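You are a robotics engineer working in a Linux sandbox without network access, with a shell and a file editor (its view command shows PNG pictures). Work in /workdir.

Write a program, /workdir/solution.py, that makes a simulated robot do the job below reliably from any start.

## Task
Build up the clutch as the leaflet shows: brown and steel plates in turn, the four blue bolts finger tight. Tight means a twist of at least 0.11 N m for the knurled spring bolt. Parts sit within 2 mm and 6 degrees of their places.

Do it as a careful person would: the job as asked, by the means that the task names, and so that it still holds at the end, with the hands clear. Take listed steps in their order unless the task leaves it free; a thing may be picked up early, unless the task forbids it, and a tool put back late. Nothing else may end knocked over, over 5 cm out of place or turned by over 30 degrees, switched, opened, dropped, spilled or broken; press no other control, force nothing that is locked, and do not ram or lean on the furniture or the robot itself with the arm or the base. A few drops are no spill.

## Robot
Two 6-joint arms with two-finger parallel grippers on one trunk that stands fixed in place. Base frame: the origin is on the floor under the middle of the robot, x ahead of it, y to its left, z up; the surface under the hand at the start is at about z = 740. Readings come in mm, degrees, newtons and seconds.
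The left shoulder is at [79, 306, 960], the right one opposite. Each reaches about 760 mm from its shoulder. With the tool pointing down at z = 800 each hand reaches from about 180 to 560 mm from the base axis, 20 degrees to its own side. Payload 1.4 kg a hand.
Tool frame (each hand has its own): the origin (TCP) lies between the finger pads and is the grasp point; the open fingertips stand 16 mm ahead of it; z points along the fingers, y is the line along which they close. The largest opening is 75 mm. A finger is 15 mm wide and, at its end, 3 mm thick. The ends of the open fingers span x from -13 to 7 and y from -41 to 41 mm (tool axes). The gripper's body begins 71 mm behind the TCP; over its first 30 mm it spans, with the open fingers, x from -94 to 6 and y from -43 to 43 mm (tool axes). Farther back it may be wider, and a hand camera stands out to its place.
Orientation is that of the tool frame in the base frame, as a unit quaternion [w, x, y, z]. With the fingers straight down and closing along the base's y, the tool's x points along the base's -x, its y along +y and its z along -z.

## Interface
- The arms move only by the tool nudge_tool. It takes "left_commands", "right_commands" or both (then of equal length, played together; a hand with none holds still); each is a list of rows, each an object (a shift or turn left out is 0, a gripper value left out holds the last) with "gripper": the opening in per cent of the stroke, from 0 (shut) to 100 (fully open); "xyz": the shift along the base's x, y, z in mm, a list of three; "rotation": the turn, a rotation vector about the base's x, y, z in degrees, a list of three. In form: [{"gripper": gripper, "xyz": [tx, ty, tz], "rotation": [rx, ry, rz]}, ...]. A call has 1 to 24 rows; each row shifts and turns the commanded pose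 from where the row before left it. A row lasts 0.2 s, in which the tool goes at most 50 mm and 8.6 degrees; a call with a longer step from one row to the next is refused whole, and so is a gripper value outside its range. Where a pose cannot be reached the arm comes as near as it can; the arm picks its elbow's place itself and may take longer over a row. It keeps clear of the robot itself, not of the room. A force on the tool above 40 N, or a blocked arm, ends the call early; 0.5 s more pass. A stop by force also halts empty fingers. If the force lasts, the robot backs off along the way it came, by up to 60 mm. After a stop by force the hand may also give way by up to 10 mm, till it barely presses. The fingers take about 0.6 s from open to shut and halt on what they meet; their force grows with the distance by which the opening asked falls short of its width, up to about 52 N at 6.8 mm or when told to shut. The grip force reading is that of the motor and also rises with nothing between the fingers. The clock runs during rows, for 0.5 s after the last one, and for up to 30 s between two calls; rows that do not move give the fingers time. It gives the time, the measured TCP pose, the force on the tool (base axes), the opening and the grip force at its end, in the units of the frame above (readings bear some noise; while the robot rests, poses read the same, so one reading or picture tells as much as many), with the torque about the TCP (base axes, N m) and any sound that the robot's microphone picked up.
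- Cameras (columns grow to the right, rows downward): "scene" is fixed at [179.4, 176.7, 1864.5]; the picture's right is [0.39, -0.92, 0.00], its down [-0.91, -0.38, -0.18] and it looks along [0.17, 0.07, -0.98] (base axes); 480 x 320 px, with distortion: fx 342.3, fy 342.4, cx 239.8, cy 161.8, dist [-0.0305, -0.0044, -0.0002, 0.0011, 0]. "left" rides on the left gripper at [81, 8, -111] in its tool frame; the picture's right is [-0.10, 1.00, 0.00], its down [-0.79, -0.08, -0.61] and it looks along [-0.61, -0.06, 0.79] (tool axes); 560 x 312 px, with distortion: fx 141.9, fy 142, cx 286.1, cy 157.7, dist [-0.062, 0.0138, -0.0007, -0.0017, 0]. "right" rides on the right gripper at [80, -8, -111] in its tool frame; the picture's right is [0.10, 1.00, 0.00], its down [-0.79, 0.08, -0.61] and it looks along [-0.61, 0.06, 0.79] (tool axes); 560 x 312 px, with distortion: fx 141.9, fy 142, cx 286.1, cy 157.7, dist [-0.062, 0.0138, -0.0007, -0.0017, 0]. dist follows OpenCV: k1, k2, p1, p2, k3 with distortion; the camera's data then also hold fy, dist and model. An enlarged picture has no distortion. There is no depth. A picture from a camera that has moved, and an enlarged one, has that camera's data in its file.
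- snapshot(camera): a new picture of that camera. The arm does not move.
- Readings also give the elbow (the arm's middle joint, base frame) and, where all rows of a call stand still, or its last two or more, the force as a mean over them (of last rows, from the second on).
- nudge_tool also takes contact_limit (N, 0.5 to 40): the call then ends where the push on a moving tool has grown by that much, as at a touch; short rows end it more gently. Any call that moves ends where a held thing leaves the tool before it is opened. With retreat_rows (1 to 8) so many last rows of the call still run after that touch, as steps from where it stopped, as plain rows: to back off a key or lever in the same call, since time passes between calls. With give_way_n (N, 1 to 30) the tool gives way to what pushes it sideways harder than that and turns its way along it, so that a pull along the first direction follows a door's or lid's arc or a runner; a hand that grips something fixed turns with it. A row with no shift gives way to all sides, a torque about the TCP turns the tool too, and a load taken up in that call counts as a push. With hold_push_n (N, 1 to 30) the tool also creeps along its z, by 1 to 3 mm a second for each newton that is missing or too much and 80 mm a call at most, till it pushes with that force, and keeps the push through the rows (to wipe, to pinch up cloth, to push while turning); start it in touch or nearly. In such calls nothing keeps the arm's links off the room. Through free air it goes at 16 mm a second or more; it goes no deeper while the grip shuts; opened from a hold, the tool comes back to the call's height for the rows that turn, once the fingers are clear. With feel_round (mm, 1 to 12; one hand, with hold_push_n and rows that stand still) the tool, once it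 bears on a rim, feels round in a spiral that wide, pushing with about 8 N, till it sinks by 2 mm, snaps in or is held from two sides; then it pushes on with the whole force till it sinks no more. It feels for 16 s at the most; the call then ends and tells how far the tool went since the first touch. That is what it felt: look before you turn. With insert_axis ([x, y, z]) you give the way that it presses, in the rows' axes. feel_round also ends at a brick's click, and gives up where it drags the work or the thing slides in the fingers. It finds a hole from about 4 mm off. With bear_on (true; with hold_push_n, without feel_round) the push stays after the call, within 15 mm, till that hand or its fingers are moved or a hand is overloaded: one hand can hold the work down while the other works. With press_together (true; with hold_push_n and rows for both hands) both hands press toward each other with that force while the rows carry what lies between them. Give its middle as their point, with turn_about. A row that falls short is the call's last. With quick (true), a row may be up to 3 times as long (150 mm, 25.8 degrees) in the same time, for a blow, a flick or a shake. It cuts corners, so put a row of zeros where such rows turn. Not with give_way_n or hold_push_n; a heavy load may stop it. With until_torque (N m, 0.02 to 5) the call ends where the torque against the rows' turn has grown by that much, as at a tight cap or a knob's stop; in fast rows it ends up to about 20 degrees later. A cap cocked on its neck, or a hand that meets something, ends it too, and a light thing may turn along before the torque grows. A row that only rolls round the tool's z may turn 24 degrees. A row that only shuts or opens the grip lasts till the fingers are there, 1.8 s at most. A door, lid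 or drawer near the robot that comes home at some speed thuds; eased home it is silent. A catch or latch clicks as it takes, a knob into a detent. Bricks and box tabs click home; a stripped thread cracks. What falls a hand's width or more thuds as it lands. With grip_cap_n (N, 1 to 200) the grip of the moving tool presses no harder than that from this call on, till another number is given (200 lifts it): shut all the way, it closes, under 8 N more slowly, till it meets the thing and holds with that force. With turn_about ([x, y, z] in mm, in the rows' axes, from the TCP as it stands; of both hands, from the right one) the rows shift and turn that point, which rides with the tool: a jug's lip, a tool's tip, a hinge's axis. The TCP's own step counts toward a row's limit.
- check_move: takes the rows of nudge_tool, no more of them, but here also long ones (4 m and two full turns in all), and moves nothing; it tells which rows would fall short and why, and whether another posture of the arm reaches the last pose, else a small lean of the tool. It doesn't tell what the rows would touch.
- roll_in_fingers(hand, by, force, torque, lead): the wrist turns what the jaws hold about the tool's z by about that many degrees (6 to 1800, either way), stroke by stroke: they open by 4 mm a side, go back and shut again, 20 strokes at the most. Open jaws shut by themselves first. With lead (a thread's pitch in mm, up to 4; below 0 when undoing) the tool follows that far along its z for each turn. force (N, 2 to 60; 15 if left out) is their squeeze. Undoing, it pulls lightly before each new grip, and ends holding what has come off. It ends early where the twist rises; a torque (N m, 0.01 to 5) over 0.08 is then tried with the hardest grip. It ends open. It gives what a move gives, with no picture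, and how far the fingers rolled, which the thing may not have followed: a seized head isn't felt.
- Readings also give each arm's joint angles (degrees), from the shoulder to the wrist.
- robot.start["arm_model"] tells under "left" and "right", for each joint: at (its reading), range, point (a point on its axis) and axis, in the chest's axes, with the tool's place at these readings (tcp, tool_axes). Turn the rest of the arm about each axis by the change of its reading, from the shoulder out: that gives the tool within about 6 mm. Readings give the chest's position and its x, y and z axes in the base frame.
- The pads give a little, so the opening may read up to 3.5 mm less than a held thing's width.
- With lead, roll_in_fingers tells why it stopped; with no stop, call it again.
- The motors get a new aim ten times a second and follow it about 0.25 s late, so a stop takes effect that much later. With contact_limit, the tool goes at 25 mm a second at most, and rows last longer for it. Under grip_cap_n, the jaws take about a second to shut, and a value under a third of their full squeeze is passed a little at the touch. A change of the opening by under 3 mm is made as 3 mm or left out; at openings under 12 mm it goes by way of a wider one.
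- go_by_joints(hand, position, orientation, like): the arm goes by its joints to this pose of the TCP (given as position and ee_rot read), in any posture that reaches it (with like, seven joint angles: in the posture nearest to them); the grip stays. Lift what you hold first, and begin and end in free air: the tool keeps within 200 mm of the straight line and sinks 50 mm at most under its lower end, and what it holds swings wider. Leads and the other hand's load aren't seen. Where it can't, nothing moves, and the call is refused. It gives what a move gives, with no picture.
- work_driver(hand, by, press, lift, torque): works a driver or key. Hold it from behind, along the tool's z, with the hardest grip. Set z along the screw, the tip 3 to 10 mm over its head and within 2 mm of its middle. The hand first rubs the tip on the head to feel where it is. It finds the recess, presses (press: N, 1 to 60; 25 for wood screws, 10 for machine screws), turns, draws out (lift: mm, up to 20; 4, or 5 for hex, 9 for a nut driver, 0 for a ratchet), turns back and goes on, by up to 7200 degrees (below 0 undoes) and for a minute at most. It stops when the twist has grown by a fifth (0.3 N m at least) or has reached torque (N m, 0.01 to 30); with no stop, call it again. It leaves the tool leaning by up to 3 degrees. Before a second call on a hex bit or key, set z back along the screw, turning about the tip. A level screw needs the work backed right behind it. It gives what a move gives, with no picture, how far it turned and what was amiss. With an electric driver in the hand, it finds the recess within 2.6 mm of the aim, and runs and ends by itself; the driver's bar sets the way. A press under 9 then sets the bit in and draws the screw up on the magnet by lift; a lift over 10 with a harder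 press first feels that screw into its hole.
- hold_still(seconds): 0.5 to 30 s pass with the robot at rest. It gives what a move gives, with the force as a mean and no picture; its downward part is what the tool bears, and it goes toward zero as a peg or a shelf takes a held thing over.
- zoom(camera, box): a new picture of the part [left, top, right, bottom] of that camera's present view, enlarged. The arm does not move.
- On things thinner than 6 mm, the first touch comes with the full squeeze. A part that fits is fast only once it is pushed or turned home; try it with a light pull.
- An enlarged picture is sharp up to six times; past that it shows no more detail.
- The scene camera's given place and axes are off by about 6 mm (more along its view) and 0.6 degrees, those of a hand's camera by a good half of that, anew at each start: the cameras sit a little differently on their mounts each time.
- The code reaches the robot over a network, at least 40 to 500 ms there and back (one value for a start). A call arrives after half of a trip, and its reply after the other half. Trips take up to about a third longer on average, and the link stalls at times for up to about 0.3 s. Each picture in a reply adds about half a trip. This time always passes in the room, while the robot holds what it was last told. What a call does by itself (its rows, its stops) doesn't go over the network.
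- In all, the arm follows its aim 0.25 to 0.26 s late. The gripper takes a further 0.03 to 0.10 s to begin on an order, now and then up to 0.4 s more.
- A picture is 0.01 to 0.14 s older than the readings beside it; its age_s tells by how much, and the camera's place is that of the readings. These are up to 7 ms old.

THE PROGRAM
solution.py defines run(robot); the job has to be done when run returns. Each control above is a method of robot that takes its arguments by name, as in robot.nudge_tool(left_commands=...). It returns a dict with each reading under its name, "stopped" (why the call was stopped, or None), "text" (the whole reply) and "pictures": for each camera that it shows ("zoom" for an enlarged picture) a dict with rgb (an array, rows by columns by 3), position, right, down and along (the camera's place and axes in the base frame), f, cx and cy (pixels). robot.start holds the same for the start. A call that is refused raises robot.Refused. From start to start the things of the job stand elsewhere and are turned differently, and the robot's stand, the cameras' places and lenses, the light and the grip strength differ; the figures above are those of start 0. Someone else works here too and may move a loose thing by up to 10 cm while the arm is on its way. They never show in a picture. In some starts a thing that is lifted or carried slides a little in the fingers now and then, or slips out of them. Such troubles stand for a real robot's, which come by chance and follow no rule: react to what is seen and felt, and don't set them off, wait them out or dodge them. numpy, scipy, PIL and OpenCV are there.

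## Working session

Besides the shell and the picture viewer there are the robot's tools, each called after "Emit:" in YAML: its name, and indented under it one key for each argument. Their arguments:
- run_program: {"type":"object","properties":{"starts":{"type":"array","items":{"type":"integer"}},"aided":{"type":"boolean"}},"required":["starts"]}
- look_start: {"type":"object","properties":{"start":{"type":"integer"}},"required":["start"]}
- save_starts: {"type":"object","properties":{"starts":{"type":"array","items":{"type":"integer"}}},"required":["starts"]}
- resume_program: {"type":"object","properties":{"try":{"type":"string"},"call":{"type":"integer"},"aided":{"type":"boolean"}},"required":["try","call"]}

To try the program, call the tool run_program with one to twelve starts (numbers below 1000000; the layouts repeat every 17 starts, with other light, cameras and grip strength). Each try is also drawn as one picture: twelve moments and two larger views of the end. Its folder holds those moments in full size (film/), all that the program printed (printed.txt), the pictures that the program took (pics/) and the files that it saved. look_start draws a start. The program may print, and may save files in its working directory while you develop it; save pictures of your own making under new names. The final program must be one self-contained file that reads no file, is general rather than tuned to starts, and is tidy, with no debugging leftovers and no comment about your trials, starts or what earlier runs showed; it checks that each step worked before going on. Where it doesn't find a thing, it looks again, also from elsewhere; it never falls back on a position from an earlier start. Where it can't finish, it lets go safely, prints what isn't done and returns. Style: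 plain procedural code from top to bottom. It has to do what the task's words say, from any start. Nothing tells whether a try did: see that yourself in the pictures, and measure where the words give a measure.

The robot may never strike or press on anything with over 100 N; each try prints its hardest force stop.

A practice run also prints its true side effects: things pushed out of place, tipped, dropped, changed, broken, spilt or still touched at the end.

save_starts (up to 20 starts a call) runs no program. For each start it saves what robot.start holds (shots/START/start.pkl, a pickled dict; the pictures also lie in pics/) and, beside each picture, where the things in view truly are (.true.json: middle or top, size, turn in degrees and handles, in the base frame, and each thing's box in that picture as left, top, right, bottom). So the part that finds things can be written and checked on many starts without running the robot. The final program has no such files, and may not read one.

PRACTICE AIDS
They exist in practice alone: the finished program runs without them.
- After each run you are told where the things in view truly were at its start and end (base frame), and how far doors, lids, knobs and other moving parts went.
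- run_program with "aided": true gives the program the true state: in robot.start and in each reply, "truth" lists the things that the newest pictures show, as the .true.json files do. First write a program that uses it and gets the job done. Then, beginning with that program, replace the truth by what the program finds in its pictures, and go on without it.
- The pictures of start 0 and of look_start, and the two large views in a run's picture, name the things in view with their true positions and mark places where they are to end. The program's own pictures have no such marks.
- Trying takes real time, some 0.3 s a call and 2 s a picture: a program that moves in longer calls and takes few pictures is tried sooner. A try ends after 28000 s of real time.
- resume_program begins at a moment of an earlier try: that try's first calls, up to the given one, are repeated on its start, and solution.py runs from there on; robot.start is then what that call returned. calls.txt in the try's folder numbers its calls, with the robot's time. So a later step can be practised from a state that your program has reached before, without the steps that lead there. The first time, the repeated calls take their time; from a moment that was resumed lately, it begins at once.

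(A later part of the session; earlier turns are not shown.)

```bash
cd /workdir && cat src/d_shapes.py src/e_motion.py
```

```text
# ---------------------------------------------------------------- the parts' shapes (mm)
# A part's frame has z along its axis and its origin at its lowest point; a bolt's is under its head.

TABLE = 740.0
POSTS = [polar(27.0, a)[:2] for a in (45, 135, 225, 315)]
POST_TOP, HUB_TOP, RIM_TOP, NUT_TOP = 66.0, 50.1, 54.0, 36.0

RIM_HALF = np.vstack([line([65.6, 1, RIM_TOP], [64.11, 14.1, RIM_TOP], LIGHT), line([63.85, 15.09, RIM_TOP], [61.9, 14.65, RIM_TOP], LIGHT, 0.65),
                      line([61.87, 13.6, RIM_TOP], [63.24, 1, RIM_TOP], LIGHT)])
BASKET_RIM = repeated(np.vstack([RIM_HALF, RIM_HALF * [1, -1, 1, -1, 1, -1, 1, 1, 1]]), 8, 22.5)
BASKET_HUB = np.vstack([arc(40.0, HUB_TOP, -LIGHT), repeated(arc(43.65, HUB_TOP, LIGHT, start=11, end=19), 12)])
BASKET_SOLIDS = [((0, 0), 63, 65.5, 10, RIM_TOP), ((0, 0), 40, 43.5, 20, HUB_TOP), ((0, 0), 0, 11.5, 20, NUT_TOP)]
BASKET_SOLIDS += [(centre, 0, 5, 20, POST_TOP - 0.6) for centre in POSTS]
BROWN_PLATE = np.vstack([
    repeated(np.vstack([arc(59.3, 3, BROWN, start=2, end=13, step=4), arc(47.56, 3, -BROWN, start=2, end=13, step=4),
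                        line([48, 0.86, 3], [57, 0.86, 3], BROWN, 4.5), line([57, -0.86, 3], [48, -0.86, 3], BROWN, 4.5)]), 24),
    repeated(np.vstack([line([65, -5, 3], [65, 5, 3], PALE), line([60, -6, 3], [64.3, -6, 3], PALE, 0.8),
                        line([64.3, 6, 3], [60, 6, 3], PALE, 0.8)]), 8)])
STEEL_PLATE = np.vstack([
    arc(59, 2, LIGHT, step=2),
    repeated(np.vstack([arc(45.87, 2, -LIGHT, start=6, end=24), line([43.27, 2.4, 2], [43.27, -2.4, 2], LIGHT),
                        line([43.4, -3.13, 2], [45.2, -3.13, 2], LIGHT, 0.6), line([45.2, 3.13, 2], [43.4, 3.13, 2], LIGHT, 0.6)]), 12)])


def moved(edges, T):
    return np.c_[apply(T, edges[:, :3]), edges[:, 3:6] @ T[:3, :3].T, edges[:, 6:]]


def placed(shape, T, eye):
    """Edge samples of a shape that stands at T."""
    return moved(shape(apply(inv(T), eye)), T)


def post_top(eye, centre):
    return np.vstack([far_arc(3.02, 65.52, -LIGHT, eye, centre, step=0.8), near_arc(3.17, POST_TOP, -LIGHT, eye, centre, 40, 0.8),
                      far_arc(4.8, POST_TOP, LIGHT, eye, centre, 40, 0.8), near_arc(5.03, 65.6, LIGHT, eye, centre, 90)])


def basket_shape(eye, solids=BASKET_SOLIDS, covered=False):
    """What shows of the basket with these solids in it, and of the pressure plate that covers it."""
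    edges = [BASKET_RIM, BASKET_HUB] + [post_top(eye, centre) for centre in POSTS]
    edges = np.vstack(edges + ([placed(red_shape, flat(0, 0, 35), eye)] if covered else []))
    return edges[~behind_solids(edges[:, :3], eye, solids)]


def brown_shape(eye):
    return BROWN_PLATE


def rough_brown_shape(eye):
    return np.vstack([arc(59.6, 3, BROWN, step=3), arc(47.3, 3, -BROWN, step=3)])


def steel_shape(eye):
    return STEEL_PLATE


def red_shape(eye):
    edges = np.vstack([far_arc(58, 20, RED, eye, half=95, step=2), near_arc(58, 20, LIGHT, eye, half=70, step=2),
                       repeated(arc(9.38, 20, -LIGHT, (27, 0)), 4, 45)])
    edges = edges[~behind_tube(edges[:, :3], eye, 13, 20, 35)]
    return np.vstack([edges, arc(6.66, 33.8, -LIGHT, step=1), near_arc(11.9, 33.8, LIGHT, eye),
                      far_arc(11.9, 33.8, ANY, eye), flanks(11.9, 21, 33, ANY, eye)])


def rod_shape(eye):
    return np.vstack([arc(3.12, 36, LIGHT, step=0.5), flanks(4.0, 1.5, 34, ANY, eye, step=0.7), near_arc(4.0, 0.9, ANY, eye, step=0.4)])


def standing_rod_shape(eye):
    return np.vstack([arc(3.12, 36, LIGHT, step=0.5), flanks(4.0, 16, 34, NOT_GREEN, eye, step=0.7), near_arc(7.71, 13.6, LIGHT, eye),
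                      flanks(7.84, 1, 11, -LIGHT, eye), near_arc(7.84, 0.25, -LIGHT, eye, half=80)])


def pusher_shape(eye, against=ANY):
    flange = np.vstack([far_arc(12.77, 8.91, against, eye), near_arc(12.77, 6.34, against, eye, half=85), near_arc(12.57, 8.91, LIGHT, eye, half=60)])
    foot = np.vstack([near_arc(8.39, 0.17, against, eye, half=85, step=0.7), flanks(8.39, 0.8, 5, against, eye, step=0.7)])
    return np.vstack([flange[~behind_tube(flange[:, :3], eye, 6.8, 9, 21.5)], foot[~behind_tube(foot[:, :3], eye, 13.6, 6.4, 9.2)],
                      near_arc(4.31, 20.97, LIGHT, eye, half=110, step=0.7), near_arc(5.72, 19.4, LIGHT, eye, step=0.7),
                      flanks(5.72, 10, 18.5, -LIGHT, eye, step=0.7), near_arc(5.72, 8.94, -LIGHT, eye, half=80, step=0.7)])


def standing_pusher_shape(eye):
    return pusher_shape(eye, NOT_GREEN)


def ring_shape(eye, top, on_tray):
    """A small flat ring.  From low down only its face stands out, without the chamfers."""
    if eye[2] < 0.55 * np.hypot(*eye[:2]):
        face = [arc(12.62, top, WARM, step=1), near_arc(6.7, top, -WARM, eye, half=90)]
        return np.vstack(face + [flanks(13, 0.3, top - 0.3, NOT_GREEN, eye, step=0.12)] * on_tray)
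    if on_tray:
        return np.vstack([far_arc(12.97, top - 0.2, NOT_GREEN, eye), near_arc(12.97, 0.3, NOT_GREEN, eye, half=85),
                          near_arc(6.35, top - 0.2, -NOT_GREEN, eye, half=85)])
    return np.vstack([far_arc(12.77, top + 0.1, WARM, eye), near_arc(12.77, top - 0.2, WARM, eye, half=85), near_arc(6.45, top, -WARM, eye, half=85)])


def bearing_shape(eye):
    return ring_shape(eye, 2.0, False)


def lying_bearing_shape(eye):
    """From low down its bright chamfer makes the face look too wide, so the wall and the foot count most."""
    if eye[2] >= 0.55 * np.hypot(*eye[:2]):
        return bearing_shape(eye)
    return np.vstack([near_arc(12.7, 1.9, WARM, eye, half=60, step=1.5), far_arc(12.9, 2.0, WARM, eye, half=88),
                      near_arc(12.9, 0.1, BRASS, eye, half=88), near_arc(6.6, 2.0, -WARM, eye, half=60, step=1.5),
                      flanks(13, 0.3, 1.8, BRASS, eye, step=0.06)])


def washer_shape(eye):
    return ring_shape(eye, 1.5, False)


def lying_washer_shape(eye):
    return ring_shape(eye, 1.5, True)


def spring_shape(eye, lying=False):
    """Both edges of the lit side of the wire, where no nearer coil covers them."""
    turns = np.arange(0.5, 252) / 36
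    angle = 2 * np.pi * turns
    wire = np.c_[7.21 * np.cos(angle), 7.21 * np.sin(angle), np.interp(turns, [0, 1, 6, 7], [1.73, 4.27, 27.32, 29.6])]
    tangent = np.c_[-np.sin(angle), np.cos(angle), np.full(len(angle), 0.09)]
    distance = np.linalg.norm(wire - eye, axis=1)
    sight = (wire - eye) / distance[:, None]
    across = np.cross(sight, tangent)
    size = np.linalg.norm(across, axis=1)
    nearer_coil = (np.abs(angle[:, None] - angle) > 1.2) & (distance < distance[:, None])
    edges = []
    for side in (1, -1):
        outward = side * across / size[:, None]
        beside = wire + outward - eye
        beside /= np.linalg.norm(beside, axis=1)[:, None]
        gap = np.sqrt(np.maximum(0, 1 - (beside @ sight.T) ** 2)) * distance
        clear = ~((gap < 1.4) & nearer_coil).any(1) & (size > 0.5)
        edge = wire + (0.8 if lying else 0.63 + 0.46 * outward[:, 2:] - 0.25 * outward[:, 2:] ** 2) * outward
        edges.append(np.c_[edge, side * tangent, np.tile(PALE if lying else LIGHT, (len(wire), 1))][clear])
    return np.vstack(edges)


def bolt_shape(eye):
    return np.vstack([near_arc(8.89, 10.8, LIGHT, eye, half=80), far_arc(9.19, 10.8, BLUE, eye, half=60),
                      near_arc(9.83, -0.1, BLUE, eye, half=80), flanks(9.83, 1.5, 9.5, BLUE, eye, step=0.7)])


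def turned_shape(eye, solids, colours):
    """The outline of a part made of coaxial cylinders, seen from any side.  Edges in front of the part itself take any contrast."""
    edges = []
    for (_, _, radius, low, high), colour in zip(solids, colours):
        near = np.degrees(np.arccos(radius / max(radius, np.hypot(*eye[:2]))))
        edges.append(flanks(radius, low + 0.8, high - 0.8, colour, eye))
        for z, outward in ((low, -1), (high, 1)):
            side = np.sign(eye[2] - z)
            rim, half = (far_arc, 180 - near) if side == outward else (near_arc, near)
            edges.append(rim(radius - 0.3, z - 0.2 * outward, side * colour, eye, half=half, step=radius / 12))
    edges = np.vstack(edges)
    cores = [(centre, 0, radius - 1.3, low + 0.4, high - 0.4) for centre, _, radius, low, high in solids]
    edges[behind_solids(edges[:, :3], 2 * edges[:, :3] - eye, cores), 6:] = ANY
    return edges[~behind_solids(edges[:, :3], eye, cores)]


def tray_outline(half_length, half_width, low, high, colour, eye):
    """A tray with rounded corners: its foot on the sides that face the eye, its rim on the others."""
    sides = []
    for k, (a, b) in enumerate([(half_length, half_width), (half_width, half_length)] * 2):
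        side = np.vstack([line([a, 12.8 - b, 0], [a, b - 12.8, 0], colour, 2.0), arc(12.8, 0, colour, (a - 12.8, b - 12.8), 0, 90, 2.0)])
        sides.append(moved(side, flat(0, 0, 0, 90 * k)))
    edges = np.vstack(sides)
    edges[:, 2] = np.where(((eye - edges[:, :3])[:, :2] * np.c_[edges[:, 4], -edges[:, 3]]).sum(1) > 0, low, high)
    return edges


def green_tray_shape(eye):
    return tray_outline(69.8, 109.6, 2.07, 11.13, GREEN, eye)


def near_tray_shape(eye):
    """Faint colour weights keep the shading inside the tray from counting as its outline."""
    return tray_outline(69.8, 109.6, 2.07, 11.13, 0.35 * GREEN, eye)


FINGER_END = 16.0
FINGER_DEPTHS = [-71.0, -28.0, -12.0, 0.0, 16.0]
FINGER_THICKNESS = [26.0, 13.8, 7.3, 5.4, 2.4]
FINGER_BACK = [-70.0, -38.0, -26.0, -16.0, -5.5]
FINGER_FRONT = 6.5


def finger_shape(opening):
    """Outline of the open fingers as their own camera sees it, in the tool frame."""
    y = opening / 2
    one = np.vstack([line((6.3, y + 0.8, 16), (6.3, y + 1.6, 16), LIGHT, 0.12), line((6.92, y + 2.56, 14.5), (6.46, y + 5.4, 0), LIGHT, 0.9),
                     line((6.85, y + 7.34, -12), (7.06, y + 13.84, -28), LIGHT, 1.0), line((-27.3, y, -14), (-18.5, y, 0), LIGHT, 1.4)])
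    return np.vstack([one, one * [1, -1, 1, -1, 1, -1, 1, 1, 1]])


def in_fingers(points, opening, margin=0.0):
    """Which points of the tool frame lie inside a finger."""
    x, beyond, z = points[..., 0], np.abs(points[..., 1]) - opening / 2, points[..., 2]
    return ((z < FINGER_END + margin) & (beyond > -margin) & (beyond < np.interp(z, FINGER_DEPTHS, FINGER_THICKNESS) + margin)
            & (x < FINGER_FRONT + margin) & (x > np.interp(z, FINGER_DEPTHS, FINGER_BACK) - margin))


# ---------------------------------------------------------------- the parts and how they are held
# shape, bare, rough: its edges where it is laid out, anywhere else, and for a first search; rest: its height over the table
# as it is laid out; sure: how much of its outline has to show; width: between the fingers; gap: more opening on the way in;
# offset: of the grip from the axis; tip and touch: heights of the fingertips and of the pads' contact; headings: (first,
# step) of the hand against the part; period: of its turn in the basket; loose: how far it may shift as it is gripped;
# mouth: its height in the basket where it first meets its guide; need: how far below that it is surely guided; extra: how
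# much farther it is lowered; stands: the parts on whose places it can be set down; tilts: how it may lie after a fall.

def kind_of(name, shape, solids, rest, **more):
    solids = [((0, 0), *solid) for solid in solids]
    return {"name": name, "shape": shape, "rough": shape, "solids": solids, "rest": rest, "sure": 0.7, "period": 0, "yaws": (0,),
            "radius": max(solid[2] for solid in solids), "low": min(solid[3] for solid in solids), "top": max(solid[4] for solid in solids),
            "fallen": False, **more}


def part_of(name, shape, solids, rest, width, tip, touch, mouth, need, **more):
    return {"bare": shape, "width": width, "tip": tip, "touch": touch, "mouth": mouth, "need": need, "gap": 14.0, "offset": 0.0,
            "headings": (0, 5), "loose": 1.0, "pitch": 3.0, "extra": 0.0, "tolerance": 0.9, "stands": [], "tilts": (0, 90),
            "press": 0.0, "squeeze": 200, **kind_of(name, shape, solids, rest, **more)}


PLATE = {"tolerance": 1.3, "stands": ["steel plate", "brown plate"], "tilts": (0, 13, 25, 35, 44)}
RING = {"gap": 11.0, "loose": 0.7, "stands": ["needle bearing"], "tilts": (0, 28, 45)}
KINDS = {kind["name"]: kind for kind in [
    kind_of("basket", basket_shape, [(0, 80, 0, 13), (0, 66, 13, 66)], 0.0, period=90, yaws=range(0, 90, 6)),
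    kind_of("green tray", green_tray_shape, [(0, 126, 0, 12)], 0.0, period=180, yaws=range(-18, 19, 6), sure=0.6),
    part_of("brown plate", brown_shape, [(47.5, 60, 0, 3)], 11.0, 17.5, -1.5, 1.5, 54.0, -1.0, radius=65, offset=56.25,
            headings=(0, 45), period=45, yaws=range(0, 45, 5), rough=rough_brown_shape, **PLATE),
    part_of("steel plate", steel_shape, [(45, 59, 0, 2)], 11.0, 13.1, -1.8, 1.0, 52.0, -3.0, offset=52.4,
            headings=(15, 30), period=30, yaws=range(0, 30, 5), **PLATE),
    part_of("push rod", standing_rod_shape, [(0, 4, 0, 36)], 4.0, 8.0, 20.0, 28.0, NUT_TOP, 4.0, loose=0.3, extra=3.0, bare=rod_shape),
    part_of("pusher", standing_pusher_shape, [(0, 8.4, 0, 6.3), (0, 12.8, 6.3, 8.9), (0, 5.7, 8.9, 21)], 4.0, 11.5, 11.5, 16.0, 42.0, 2.5,
            gap=24.0, loose=0.6, extra=2.0, bare=pusher_shape, sure=0.75, stands=["pusher"], tilts=(0, 55, 123, 180)),
    part_of("needle bearing", lying_bearing_shape, [(6.4, 12.8, 0, 2.2)], 11.0, 25.6, -2.8, 1.0, 57.5, 3.0,
            extra=3.0, sure=0.86, brass=True, bare=bearing_shape, rough=bearing_shape, **RING),
    part_of("washer", lying_washer_shape, [(6.4, 12.8, 0, 1.5)], 11.0, 25.6, -2.8, 0.7, 57.5, 3.0,
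            extra=2.0, sure=0.88, brass=False, bare=washer_shape, rough=washer_shape, **RING),
    part_of("pressure plate", red_shape, [(0, 58, 12, 20), (0, 38, 0, 12), (0, 12, 20, 33.8)], 4.0, 23.8, 23.0, 28.5, POST_TOP, 25.0,
            gap=16.0, period=90, yaws=range(0, 90, 10), extra=3.0, stands=PLATE["stands"], tilts=(0, 14, 27)),
    part_of("spring", spring_shape, [(0, 8.3, 0, 30.5)], 2.0, 16.5, 18.0, 25.0, POST_TOP, 13.0, yaws=range(0, 360, 60), loose=0.6,
            sure=0.66, stands=["pusher"]),
    part_of("bolt", bolt_shape, [(0, 3, -13, 0), (0, 9.9, 0, 10.8)], 18.4, 19.7, 1.5, 6.0, 79.0, 3.2, loose=0.5, pitch=1.0,
            tilts=(0, 90, 180)),
]}
SMALL_PARTS = ["push rod", "pusher", "needle bearing", "washer", "spring", "bolt"]
REVERSIBLE = ["push rod", "spring"]
SOCKET_TOPS = {"push rod": 18.0, "needle bearing": 11.0, "washer": 11.0, "bolt": 18.4}

# The leaflet's steps: the part, its spot in the basket and its height there.  Springs and bolts go in crosswise.
MIDDLE = np.zeros(2)
CROSSWISE = [POSTS[k] for k in (0, 2, 1, 3)]
BOLT_LOOSE, BOLT_TIGHT = 72.6, 66.0
STEPS = [(("brown plate", "steel plate")[k % 2], MIDDLE, 29.8 + 4.6 * (k // 2) + 2.7 * (k % 2)) for k in range(7)]
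STEPS += [("push rod", MIDDLE, 6.0), ("pusher", MIDDLE, 37.0), ("needle bearing", MIDDLE, 45.7), ("washer", MIDDLE, 47.9)]
STEPS += [("pressure plate", MIDDLE, 35.0)] + [("spring", post, 37.0) for post in CROSSWISE] + [("bolt", post, BOLT_TIGHT) for post in CROSSWISE]


# ---------------------------------------------------------------- moving the arms
# Poses are in the frame of the readings.  That frame is off by millimetres and degrees, so each goal
# comes from a fresh picture and each move is made relative to where the hand reads now.

SIDE_STEP = np.array([0.9, 0.0, -0.8, 0.8, 1.5, 2.0])
REVERSAL = np.array([0.0, -0.8, 0.0, 1.0, 0.0, 0.0])
JOINT_LOW = np.array([-140.0, -80.0, 36.0, -82.0, 10.0, -110.0])
JOINT_HIGH = np.array([165.0, 110.0, 168.0, 82.0, 170.0, 110.0])
STROKE = 75.0
STILL = {"xyz": [0, 0, 0]}
CARRY_HEIGHT = TABLE + 100.0


def camera_pose(picture):
    axes = np.array([picture["right"], picture["down"], picture["along"]], float).T
    return frame(picture["position"], Rotation.from_matrix(axes).as_matrix())


def take_reading(bot, reply):
    bot["reply"] = reply
    for hand in SIDE:
        w, x, y, z = reply[hand + "_ee_rot"]
        bot["pose"][hand] = frame(reply[hand + "_position"], Rotation.from_quat([x, y, z, w]).as_matrix())
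        bot["opening"][hand] = reply[hand + "_opening"]


def connect(robot):
    """What the program knows.  Places are noted as the scene camera sees them; each hand sees them a little shifted.
    "loose" is the point where the part in work left the fingers, till it is seated, set down or gripped again."""
    pictures = robot.start["pictures"]
    bot = {"robot": robot, "lens": pictures, "pose": {"scene": camera_pose(pictures["scene"])}, "opening": {}, "held": dict.fromkeys(SIDE),
           "places": {name: [] for name in KINDS}, "shift": dict.fromkeys(pictures, np.eye(4)), "solids": list(BASKET_SOLIDS),
           "last shift": {}, "mistaken": [], "vacated": [], "failed grips": [], "steps": list(STEPS), "loose": None, "first scene": None}
    take_reading(bot, robot.start)
    bot["given mount"] = {camera: inv(pose) @ camera_pose(pictures[camera]) for camera, pose in bot["pose"].items()}
    bot["mount"] = dict(bot["given mount"])
    return bot


def tool_rotation(yaw, lean):
    """Fingers down and leaning toward `yaw`, closing level across it."""
    return rot(2, yaw) @ rot(1, -lean) @ np.diag([-1.0, 1.0, -1.0])


def heading_of(T):
    return np.degrees(np.arctan2(-T[0, 1], T[1, 1]))


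def raised(T, height, up=(0, 0, 1)):
    return frame(height * np.asarray(up, float)) @ T


def joint_margin(hand, T):
    q = inverse(hand, T)
    return -90.0 if q is None else float(np.minimum(q - JOINT_LOW, JOINT_HIGH - q).min())


def difference(start, end):
    """Shift and rotation vector, in base axes, from one pose to another."""
    return end[:3, 3] - start[:3, 3], Rotation.from_matrix(end[:3, :3] @ start[:3, :3].T).as_rotvec(degrees=True)


def between(start, end, step=36.0):
    """Evenly spaced poses after the start, up to the end."""
    shift, turn = difference(start, end)
    count = int(max(1, np.ceil(np.linalg.norm(shift) / step), np.ceil(np.linalg.norm(turn) / 8.0)))
    return [frame(start[:3, 3] + shift * k / count, exp6(np.r_[0, 0, 0, turn * k / count])[:3, :3] @ start[:3, :3])
            for k in range(1, count + 1)]


def row_from(start, end):
    shift, turn = difference(start, end)
    return {"xyz": [round(float(v), 3) for v in shift], "rotation": [round(float(v), 4) for v in turn]}


def play(bot, hand, rows, **options):
    """Plays rows; tells why they were stopped, if they were."""
    for first in range(0, len(rows), 24):
        take_reading(bot, bot["robot"].nudge_tool(**{hand + "_commands": rows[first:first + 24]}, **options))
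        if bot["reply"]["stopped"]:
            return bot["reply"]["stopped"]
    return None


def lose_hold(bot, hand):
    held, bot["held"][hand] = bot["held"][hand], None
    bot["loose"] = apply(inv(bot["shift"][hand]) @ bot["pose"][hand], held["pose"][:3, 3])


def send(bot, hand, rows, **options):
    """Plays rows.  A stop, or a part that is gone from the fingers, ends the attempt."""
    stopped, held = play(bot, hand, rows, **options), bot["held"][hand]
    if held and (bot["opening"][hand] < held["part"]["width"] - 6 or "left the tool" in str(stopped)):
        lose_hold(bot, hand)
        raise RuntimeError(f"the {held['part']['name']} slipped out of the fingers")
    if stopped:
        raise RuntimeError(f"the {hand} arm stopped: {stopped}")


def grip_row(opening):
    return {"gripper": float(np.clip(100 * opening / STROKE, 0, 100))}


def rows_through(start, legs):
    poses = [start]
    for pose, step in legs:
        poses += between(poses[-1], pose, step)
    return [row_from(*pair) for pair in zip(poses, poses[1:])]


def move(bot, hand, legs, opening=None, rest=1, origin=None):
    """Goes through legs of (pose, mm per row).  A hand that presses on something is short of its aim: `origin` then
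    tells where it was last sent."""
    rows = rows_through(bot["pose"][hand] if origin is None else origin, legs) + [STILL] * rest
    if opening is not None:
        rows[0] = {**rows[0], **grip_row(opening)}
    send(bot, hand, rows)
    if np.linalg.norm((bot["pose"][hand] - legs[-1][0])[:3, 3]) > 30:
        raise RuntimeError(f"the {hand} arm fell short of its goal")


def joints_turned(hand, T, turns):
    q = inverse(hand, T)
    return T if q is None else forward(hand, q + turns)


def way_down(hand, goal, height, up=(0, 0, 1)):
    """Legs that always bring each joint to the goal from the same side, so that its friction and play repeat."""
    top = raised(goal, height, up)
    return [(joints_turned(hand, top, SIDE_STEP), 36), (top, 5), (raised(goal, 4, up), 6), (goal, 2)]


def lift(bot, hand, height, up=(0, 0, 1), origin=None):
    """Straight up, with a lead for the joints that have to reverse against their friction."""
    here = bot["pose"][hand]
    lead = joints_turned(hand, here, REVERSAL)
    move(bot, hand, [(lead, 36), (raised(lead, 16, up), 4), (raised(here, height, up), 12)], origin=origin, rest=2)


def cruise(hand, start, end):
    """Legs along the straight line, kept away from the arm's own base; by the joints where one would come to its end."""
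    nearest, poses = min(290.0, *[distance_from(hand, T) for T in (start, end)]), []
    for T in between(start, end, 40):
        out = np.r_[T[:2, 3] - shoulder(hand)[:2], 0]
        poses.append(frame(out * max(0.0, nearest / np.linalg.norm(out) - 1)) @ T)
    joints = [inverse(hand, T) for T in (start, end)]
    if min(joint_margin(hand, T) for T in poses) < -1 and all(q is not None for q in joints):
        poses = [forward(hand, q) for q in np.linspace(*joints, len(poses) + 1)[1:]]
        poses = [raised(T, max(0.0, min(start[2, 3], end[2, 3]) - T[2, 3])) for T in poses]
    return [(T, 48) for T in poses]


def travel(bot, hand, goal, opening=None):
    """Up to carrying height, across, and down to the goal."""
    here, held = bot["pose"][hand], bot["held"][hand]
    height = CARRY_HEIGHT + FINGER_END + (held["part"]["tip"] - held["part"]["low"] if held else 0)
    start, end = [raised(T, max(0.0, height - T[2, 3])) for T in (here, raised(goal, 12))]
    legs = [(start, 36)] + cruise(hand, start, end) if apart(goal, here) > 25 else []
    move(bot, hand, legs + way_down(hand, goal, 12), opening, rest=2)


def park(bot, hand):
    """Takes the hand out to its own side, clear of the work and of the other arm."""
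    goal = frame(shoulder(hand) + polar(290, 80 * SIDE[hand], -30), tool_rotation(80 * SIDE[hand], 0))
    if np.linalg.norm((goal - bot["pose"][hand])[:3, 3]) > 40:
        travel(bot, hand, goal)
```

```bash
cd /workdir && cat src/f_look.py src/g_find.py
```

```text
# ---------------------------------------------------------------- taking pictures

def outline(T, radius, low, high):
    """Points round an upright cylinder at T."""
    return apply(T, [polar(radius, a, z) for a in range(0, 360, 30) for z in (low, high)])


def covering(bot, camera, with_held=True, with_basket=True, others=()):
    """A test that tells which points are behind the camera's own fingers, what they hold, the basket or other things."""
    tool, held = bot["pose"][camera], bot["held"].get(camera)
    eye = (tool @ bot["mount"][camera])[:3, 3]
    opening = max(bot["opening"].get(camera, 0), held["part"]["width"] if held else 0)
    things = [(T, KINDS[name]["solids"]) for name, T in others]
    if held and with_held:
        things.append((tool @ held["pose"], held["part"]["solids"]))
    if with_basket:
        things += [(bot["shift"][camera] @ place, bot["solids"]) for place in bot["places"]["basket"]]

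    def hidden(points):
        covered = np.zeros(len(points), bool)
        if camera in SIDE:
            start = apply(inv(tool), eye)
            rays = apply(inv(tool), points) - start
            length = np.linalg.norm(rays, axis=1)[:, None, None]
            along = 65 + np.linspace(0, 1, 30)[None, :, None] * (np.minimum(length - 2, 175) - 65)
            covered = in_fingers(start + along * rays[:, None] / length, opening, 0.7 if with_held else 0.0).any(1)
        for T, solids in things:
            covered |= behind_solids(apply(inv(T), points), apply(inv(T), eye), solids)
        return covered
    return hidden


def pixels_of(bot, camera, points):
    """Where the points lie in the camera's plain picture, and that picture's size."""
    lens = bot["lens"][camera]
    size = np.array(lens["rgb"].shape[1::-1], float)
    seen = apply(inv(bot["pose"][camera] @ bot["mount"][camera]), points)
    seen = np.c_[np.clip(seen[:, :2] / np.maximum(seen[:, 2:], 20), -0.65 * size / lens["f"], 0.65 * size / lens["f"]), np.ones(len(seen))]
    matrix = np.array([[lens["f"], 0, lens["cx"]], [0, lens["fy"], lens["cy"]], [0, 0, 1]], float)
    return cv2.projectPoints(seen, np.zeros(3), np.zeros(3), matrix, np.array(lens["dist"], float))[0].reshape(-1, 2), size


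def enlarged(bot, camera, low, high):
    picture = bot["robot"].zoom(camera=camera, box=[int(round(v)) for v in np.r_[low, high]])["pictures"]["zoom"]
    bot["pose"][camera] = camera_pose(picture) @ inv(bot["given mount"][camera])
    return {"image": picture["rgb"], "f": float(picture["f"]), "centre": np.array([picture["cx"], picture["cy"]], float),
            "camera": bot["pose"][camera] @ bot["mount"][camera], "hidden": covering(bot, camera), "slopes": {}}


def look(bot, camera, points):
    """An enlarged picture that takes in these points."""
    pixels, size = pixels_of(bot, camera, points)
    low, high = pixels.min(0) - 4, pixels.max(0) + 4
    half = size / 2 * np.clip(((high - low) / size).max(), 1 / 6, 0.8)
    middle = np.clip((low + high) / 2, half, size - half)
    view = enlarged(bot, camera, middle - half, middle + half)
    return {**view, "image": softened(view["image"])}


def panorama(bot, camera, points):
    """The sharpest picture of these points, put together from enlarged ones; None if they are out of sight."""
    pixels, size = pixels_of(bot, camera, points)
    fields = np.unique(np.floor(6 * pixels / size), axis=0)
    tiles = [enlarged(bot, camera, field * size / 6, (field + 1) * size / 6) for field in fields if 0 <= field.min() <= field.max() < 6]
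    if not tiles:
        return None
    f = np.median([tile["f"] for tile in tiles])
    corners = np.array([(corner - tile["centre"]) * f / tile["f"] for tile in tiles for corner in (0, size)])
    centre, (width, height) = -corners.min(0), np.ptp(corners, axis=0).astype(int)
    image = np.full((height, width, 3), 90, np.uint8)
    for tile in tiles:
        scale = f / tile["f"]
        cv2.warpAffine(np.ascontiguousarray(tile["image"], np.uint8), np.c_[scale * np.eye(2), centre - scale * tile["centre"]],
                       (width, height), image, cv2.INTER_LINEAR, cv2.BORDER_TRANSPARENT)
    return {**tiles[0], "image": image, "f": f, "centre": centre}


def calibrate_mount(bot, hand):
    """Finds where the camera truly sits on the hand, from the open fingers in its picture."""
    tool, given = bot["pose"][hand], bot["given mount"][hand]
    edges = finger_shape(bot["opening"][hand])
    view = look(bot, hand, apply(tool, edges[:, :3]))
    fits = [fit_edges(view, edges, T, (5, 5, 5, 0.15, 0.15, 0.15), (10, 8, 6, 4, 3, 2, 2), tool)
            for farther in (-0.03, 0.0, 0.03) for _, T in shifted_poses(view, edges, tool @ frame(-farther * given[:3, 3]), 50, 1)]
    T, share = max(fits, key=lambda fit: fit[1], default=(tool, 0.0))
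    say('mount', hand, share, log6(inv(given) @ inv(T) @ view["camera"]))
    if share > 0.45:
        bot["mount"][hand] = inv(T) @ view["camera"]


# ---------------------------------------------------------------- finding things on the table

def middle_of(kind, T):
    return apply(T, [0, 0, (kind["low"] + kind["top"]) / 2])


def spots_round(middle, radius):
    """A grid of points that covers a disc of the table, as far as the arms can work there."""
    steps = np.arange(-radius, radius + 1, 16.0)
    spots = np.array([[x, y, 0] for x in steps for y in steps if np.hypot(x, y) <= radius]) + [middle[0], middle[1], TABLE]
    return spots[(spots[:, 0] > 150) & (spots[:, 0] < 820)]


def cells_of(spots, eye, fineness, widest):
    """Splits the spots till each group looks small from the eye; gives each group's middle and half width."""
    low, high = spots.min(0), spots.max(0)
    middle, half = (low + high) / 2, (high - low).max() / 2 + 8
    if half < np.clip(fineness * np.linalg.norm(eye - middle), 9.0, widest):
        return [(middle, half)]
    side = spots[:, np.argmax(high - low)] < middle[np.argmax(high - low)]
    return cells_of(spots[side], eye, fineness, widest) + cells_of(spots[~side], eye, fineness, widest)


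def proposals(view, kind, shift, spots, attitudes):
    """Poses near the spots where the picture looks like the kind in one of these attitudes over the table, each with its likeness."""
    eye, big = view["camera"][:3, 3], kind["radius"] > 30
    detail = 0.5 if not big else 1.5 if kind["fallen"] else 1.0
    height = np.mean([middle_of(kind, attitude)[2] for attitude in attitudes])
    spots = spots[in_picture(view, project(view, apply(shift, spots)))]
    found = []
    for middle, half in cells_of(spots, apply(inv(shift), eye), *((0.065, 150) if big else (0.12, 42))) if len(spots) else []:
        patch = close_up(view, apply(shift, middle + [0, 0, height]), 1.4 * half + kind["radius"] + kind["top"] / 2 + 12, detail)
        for higher in (-14, 0, 14) if big and len(attitudes) == 1 and np.linalg.norm(eye - middle) < 350 else (0,):
            for attitude in attitudes:
                level, turned = shift @ frame(middle + attitude[:3, 3] + [0, 0, higher]), frame(R=attitude[:3, :3])
                edges = kind["rough"](apply(inv(level @ turned), eye))
                for likeness, pose in shifted_poses(patch, edges, level @ turned, 1.4 * half / detail, 4, 1.5):
                    point, origin = apply(inv(level), [pose[:3, 3], eye])
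                    point = origin + (point - origin) * origin[2] / (origin[2] - point[2])
                    if np.abs(point).max() < half + 6 and likeness > 0.08:
                        found.append((likeness, level @ frame(point) @ turned))
    poses = []
    for likeness, T in sorted(found, key=lambda pair: -pair[0]):
        if all(np.linalg.norm((T - other)[:3, 3]) > min(kind["radius"], 22) + 4 for _, other in poses):
            poses.append((likeness, T))
    return poses


def right_metal(view, kind, T):
    """The bearing and the washer are alike but for the bearing's brass, which glare may hide on its face."""
    if "brass" not in kind:
        return True
    wall = near_arc(13, kind["top"] / 2, ANY, apply(inv(T), view["camera"][:3, 3]))
    points = apply(T, np.vstack([arc(radius, kind["top"], ANY, step=3) for radius in (7, 9.5, 12)] + [wall])[:, :3])
    red, _, blue = sample(view["image"], project(view, points)[None])[0].T
    return kind["brass"] == (np.percentile((red - blue) / (red + blue + 20) * ~view["hidden"](points), 85) > 0.13)


def examine(view, kind, guess):
    """The pose of a kind that may stand near the guess, and the share of its outline that shows there."""
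    distance = np.linalg.norm((guess - view["camera"])[:3, 3])
    patch = close_up(view, middle_of(kind, guess), kind["radius"] + kind["top"] / 2 + 14, max(0.3, distance / view["f"]))
    if "tilt" in kind:
        starts = [guess @ flat(0, 0, 0, yaw) for yaw in kind["yaws"]]
        T, share = max([search(patch, kind["shape"], T, resting(T, 4, 0.3, 10), 4, enough=0.8, deep=False) for T in starts],
                       key=lambda fit: fit[1])
    else:
        tilt = 8 if kind["fallen"] else 1.5
        T, share = search(patch, kind["shape"], guess, (8, 8, 5, tilt, tilt, 10), 4, kind["yaws"], 0.88)
    shown = edges_in_view(view, T, visible(view, kind["shape"], T))[0]
    whole = len(shown) > 0.4 * len(kind["shape"](apply(inv(T), view["camera"][:3, 3])))
    return T, share if whole and right_metal(patch, kind, T) else 0.0


def wanted(bot, name):
    """How many of a kind should still stand on the table."""
    return 1 if "width" not in KINDS[name] else sum(step[0] == name for step in bot["steps"])


def find(bot, camera, view, names, spots, sought=None):
    """The things of these kinds that the picture shows near the spots, as (name, pose) in the frame of the readings.
    Of the sought kind a doubtful one is given if there is no sure one, unless a closer look has ruled it out."""
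    shift, fits = bot["shift"][camera], []
    for name in names:
        upright = [flat(0, 0, KINDS[name]["rest"])]
        for _, guess in proposals(view, KINDS[name], shift, spots, upright)[:wanted(bot, name) + 4] if wanted(bot, name) else []:
            built_in = any(apart(shift @ place, guess) < 60 for place in bot["places"]["basket"])
            if name == "basket" or not built_in:
                pose, share = examine(view, KINDS[name], guess)
                fits.append((share - KINDS[name]["sure"], name, pose))
    things = []
    for margin, name, pose in sorted(fits, key=lambda fit: -fit[0]):
        count = sum(other == name for other, _ in things)
        alone = all(apart(pose, T) > 14 or "green tray" in (name, other) for other, T in things)
        ruled_out = any(apart(shift @ T, pose) < 14 for other, T in bot["mistaken"] if other == name)
        if alone and count < wanted(bot, name) and (margin > 0 or (name == sought and margin > -0.2 and not count and not ruled_out)):
            things.append((name, pose))
    say('  find', camera, {n[:8]: (sum(t[0] == n for t in things), sorted([round(m + KINDS[n]['sure'], 2) for m, o, _ in fits if o == n])[::-1][:wanted(bot, n) + 1]) for n in names if wanted(bot, n)})
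    return things


def note(bot, name, place):
    """Keeps a thing's place, in place of an older one near it; the one nearest to the builder comes first."""
    others = [T for T in bot["places"][name] if apart(T, place) > max(14, KINDS[name]["radius"])]
    places = (others + [place])[-wanted(bot, name):]
    bot["places"][name] = sorted(places, key=lambda T: distance_from(BUILDER, T))


def forget(bot, name, place):
    bot["places"][name] = sorted(bot["places"][name], key=lambda T: apart(T, place))[1:]


def rule_out(bot, part, place):
    """Keeps in mind that a part is not to be had at a place."""
    bot["mistaken"].append((part["name"], place))
    if not part["fallen"]:
        forget(bot, part["name"], place)


def survey(bot, camera, names, spots, sought):
    """Notes where the camera finds things of these kinds."""
    view = panorama(bot, camera, apply(bot["shift"][camera], np.vstack([spots, spots + [0, 0, 60]])))
    if camera == "scene" and not bot["first scene"]:
        bot["first scene"] = view
    for name, pose in find(bot, camera, view, names, spots, sought) if view else []:
        place = inv(bot["shift"][camera]) @ pose
        note(bot, name, flat(*place[:2, 3], TABLE + KINDS[name]["rest"], yaw_of(place)))


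def see_landmark(bot, hand, name, radius, more=np.zeros((0, 3))):
    """Looks at the basket or the green tray, to learn how this hand now sees the room.  Gives the picture, or None."""
    if not bot["places"][name]:
        return None
    place = bot["places"][name][0]
    guess = bot["shift"][hand] @ place
    if name == "basket":
        shape, points = lambda eye: basket_shape(eye, bot["solids"]), outline(guess, 62 + radius, 48, 72)
    else:
        shape, points = near_tray_shape, apply(guess, [[x * (70 + radius), y * (110 + radius), 6] for x in (-1, 0, 1) for y in (-1, 0, 1)])
    view = look(bot, hand, np.vstack([points, more]))
    view["hidden"] = covering(bot, hand, with_basket=name != "basket")
    spread, yaws = (8, 8, 8, 3, 3, 3), (0,) if radius < 20 else (0, -5, 5) if radius < 45 else (0, -6, 6, -12, 12, -18, 18)
    if name == "basket" and not wanted(bot, "pressure plate"):
        pose, rough = search(view, lambda eye: basket_shape(eye, bot["solids"], True), guess, spread, radius, yaws, 0.75)
        pose, share = refit(view, shape, pose, spread, first=(4, 3)) if rough > 0.5 else (pose, rough)
    else:
        pose, share = search(view, shape, guess, spread, radius, yaws, 0.75 if name == "basket" else 0.95)
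    shown = in_picture(view, project(view, apply(pose, shape(apply(inv(pose), view["camera"][:3, 3]))[:, :3]))).mean()
    draw(view, shape, pose, share, name)
    say('   ' + name, share, (log6(inv(guess) @ pose).round(2).tolist(), round(shown, 2)) if radius > 12 or share < 0.6 else '')
    if share < 0.55 or shown < 0.6:
        return None
    bot["shift"][hand] = bot["last shift"][hand, name] = pose @ inv(place)
    return {**view, "hidden": covering(bot, hand)}


def see_basket(bot, radius, more=np.zeros((0, 3))):
    view = see_landmark(bot, BUILDER, "basket", radius, more) or see_landmark(bot, BUILDER, "basket", 45, more)
    if view is None:
        raise RuntimeError("the basket is lost from sight")
    return view


def watch_from(bot, hand, point, lower=0.0):
    """Brings the hand's camera to where it looks down on a point of the table."""
    park(bot, OTHER[hand])
    heading = np.clip(bearing_of(point, shoulder(hand)), -45, 45)
    distance = np.linalg.norm(point[:2] - shoulder(hand)[:2])
    lean = np.clip((distance - 330) / 8, 0, 25)
    reach = np.clip(distance - 40 - 1.5 * lean, 300, 510)
    travel(bot, hand, frame(shoulder(hand) + polar(reach, heading, -30 - lower), tool_rotation(heading, lean)), 0)


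def survey_table(bot, name):
    """Looks for the large things, with the scene camera and then with the hands, till one of this kind is found."""
    spots = spots_round((480, 0), 800)
    for hand in SIDE:
        park(bot, hand)
    for camera, point in [("scene", None), (BUILDER, (450, 200)), (BUILDER, (400, 520)), (HELPER, (450, -100)), (BUILDER, (550, 50))]:
        names = [other for other in KINDS if other not in SMALL_PARTS and len(bot["places"][other]) < wanted(bot, other)]
        if camera in SIDE:
            watch_from(bot, camera, np.array(point, float))
            see_landmark(bot, camera, "basket", 45)
        survey(bot, camera, names, spots if point is None else spots_round(point, 330), name if name != "basket" else None)
        if bot["places"][name]:
            return


def survey_tray(bot, name):
    """Looks for the small parts on and round the green tray, from one side after another, till one of this kind is found."""
    middle = locate(bot, "green tray")[:2, 3]
    for hand, aside in [(BUILDER, (0, 0)), (BUILDER, (60, 130)), (BUILDER, (90, -130)), (HELPER, (90, -100)), (BUILDER, (200, 0))]:
        watch_from(bot, hand, middle + aside)
        if not see_landmark(bot, hand, "green tray", 45):
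            see_landmark(bot, hand, "basket", 45)
        survey(bot, hand, SMALL_PARTS, spots_round(middle + np.array([40, 0]), 290 if any(aside) else 230), name)
        if bot["places"][name]:
            return


def survey_for(bot, name):
    """The places of the things of this kind; they are looked for if none is known."""
    if not bot["places"][name]:
        (survey_tray if name in SMALL_PARTS else survey_table)(bot, name)
    return bot["places"][name]


def locate(bot, name):
    """The place of the nearest thing of this kind."""
    if not survey_for(bot, name):
        raise RuntimeError(f"no {name} is to be seen")
    return bot["places"][name][0]


def check_landmarks(bot):
    """The scene camera tells whether the basket or the green tray has been moved."""
    for hand in SIDE:
        park(bot, hand)
    for name in ("basket", "green tray"):
        if see_landmark(bot, "scene", name, 110):
            old, eye = bot["places"][name][0], bot["pose"]["scene"][:3, 3]
            seen, bot["shift"]["scene"] = bot["shift"]["scene"] @ old, np.eye(4)
            new = flat(*(eye + (seen[:3, 3] - eye) * (TABLE - eye[2]) / (seen[2, 3] - eye[2])), yaw_of(seen))
            say('   landmark', name, log6(inv(old) @ new))
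            if apart(old, new) > 12 or abs(yaw_of(inv(old) @ new)) > 6:
                bot["places"][name], bot["last shift"] = [new], {}
                bot["shift"].update(dict.fromkeys(SIDE, np.eye(4)))
```

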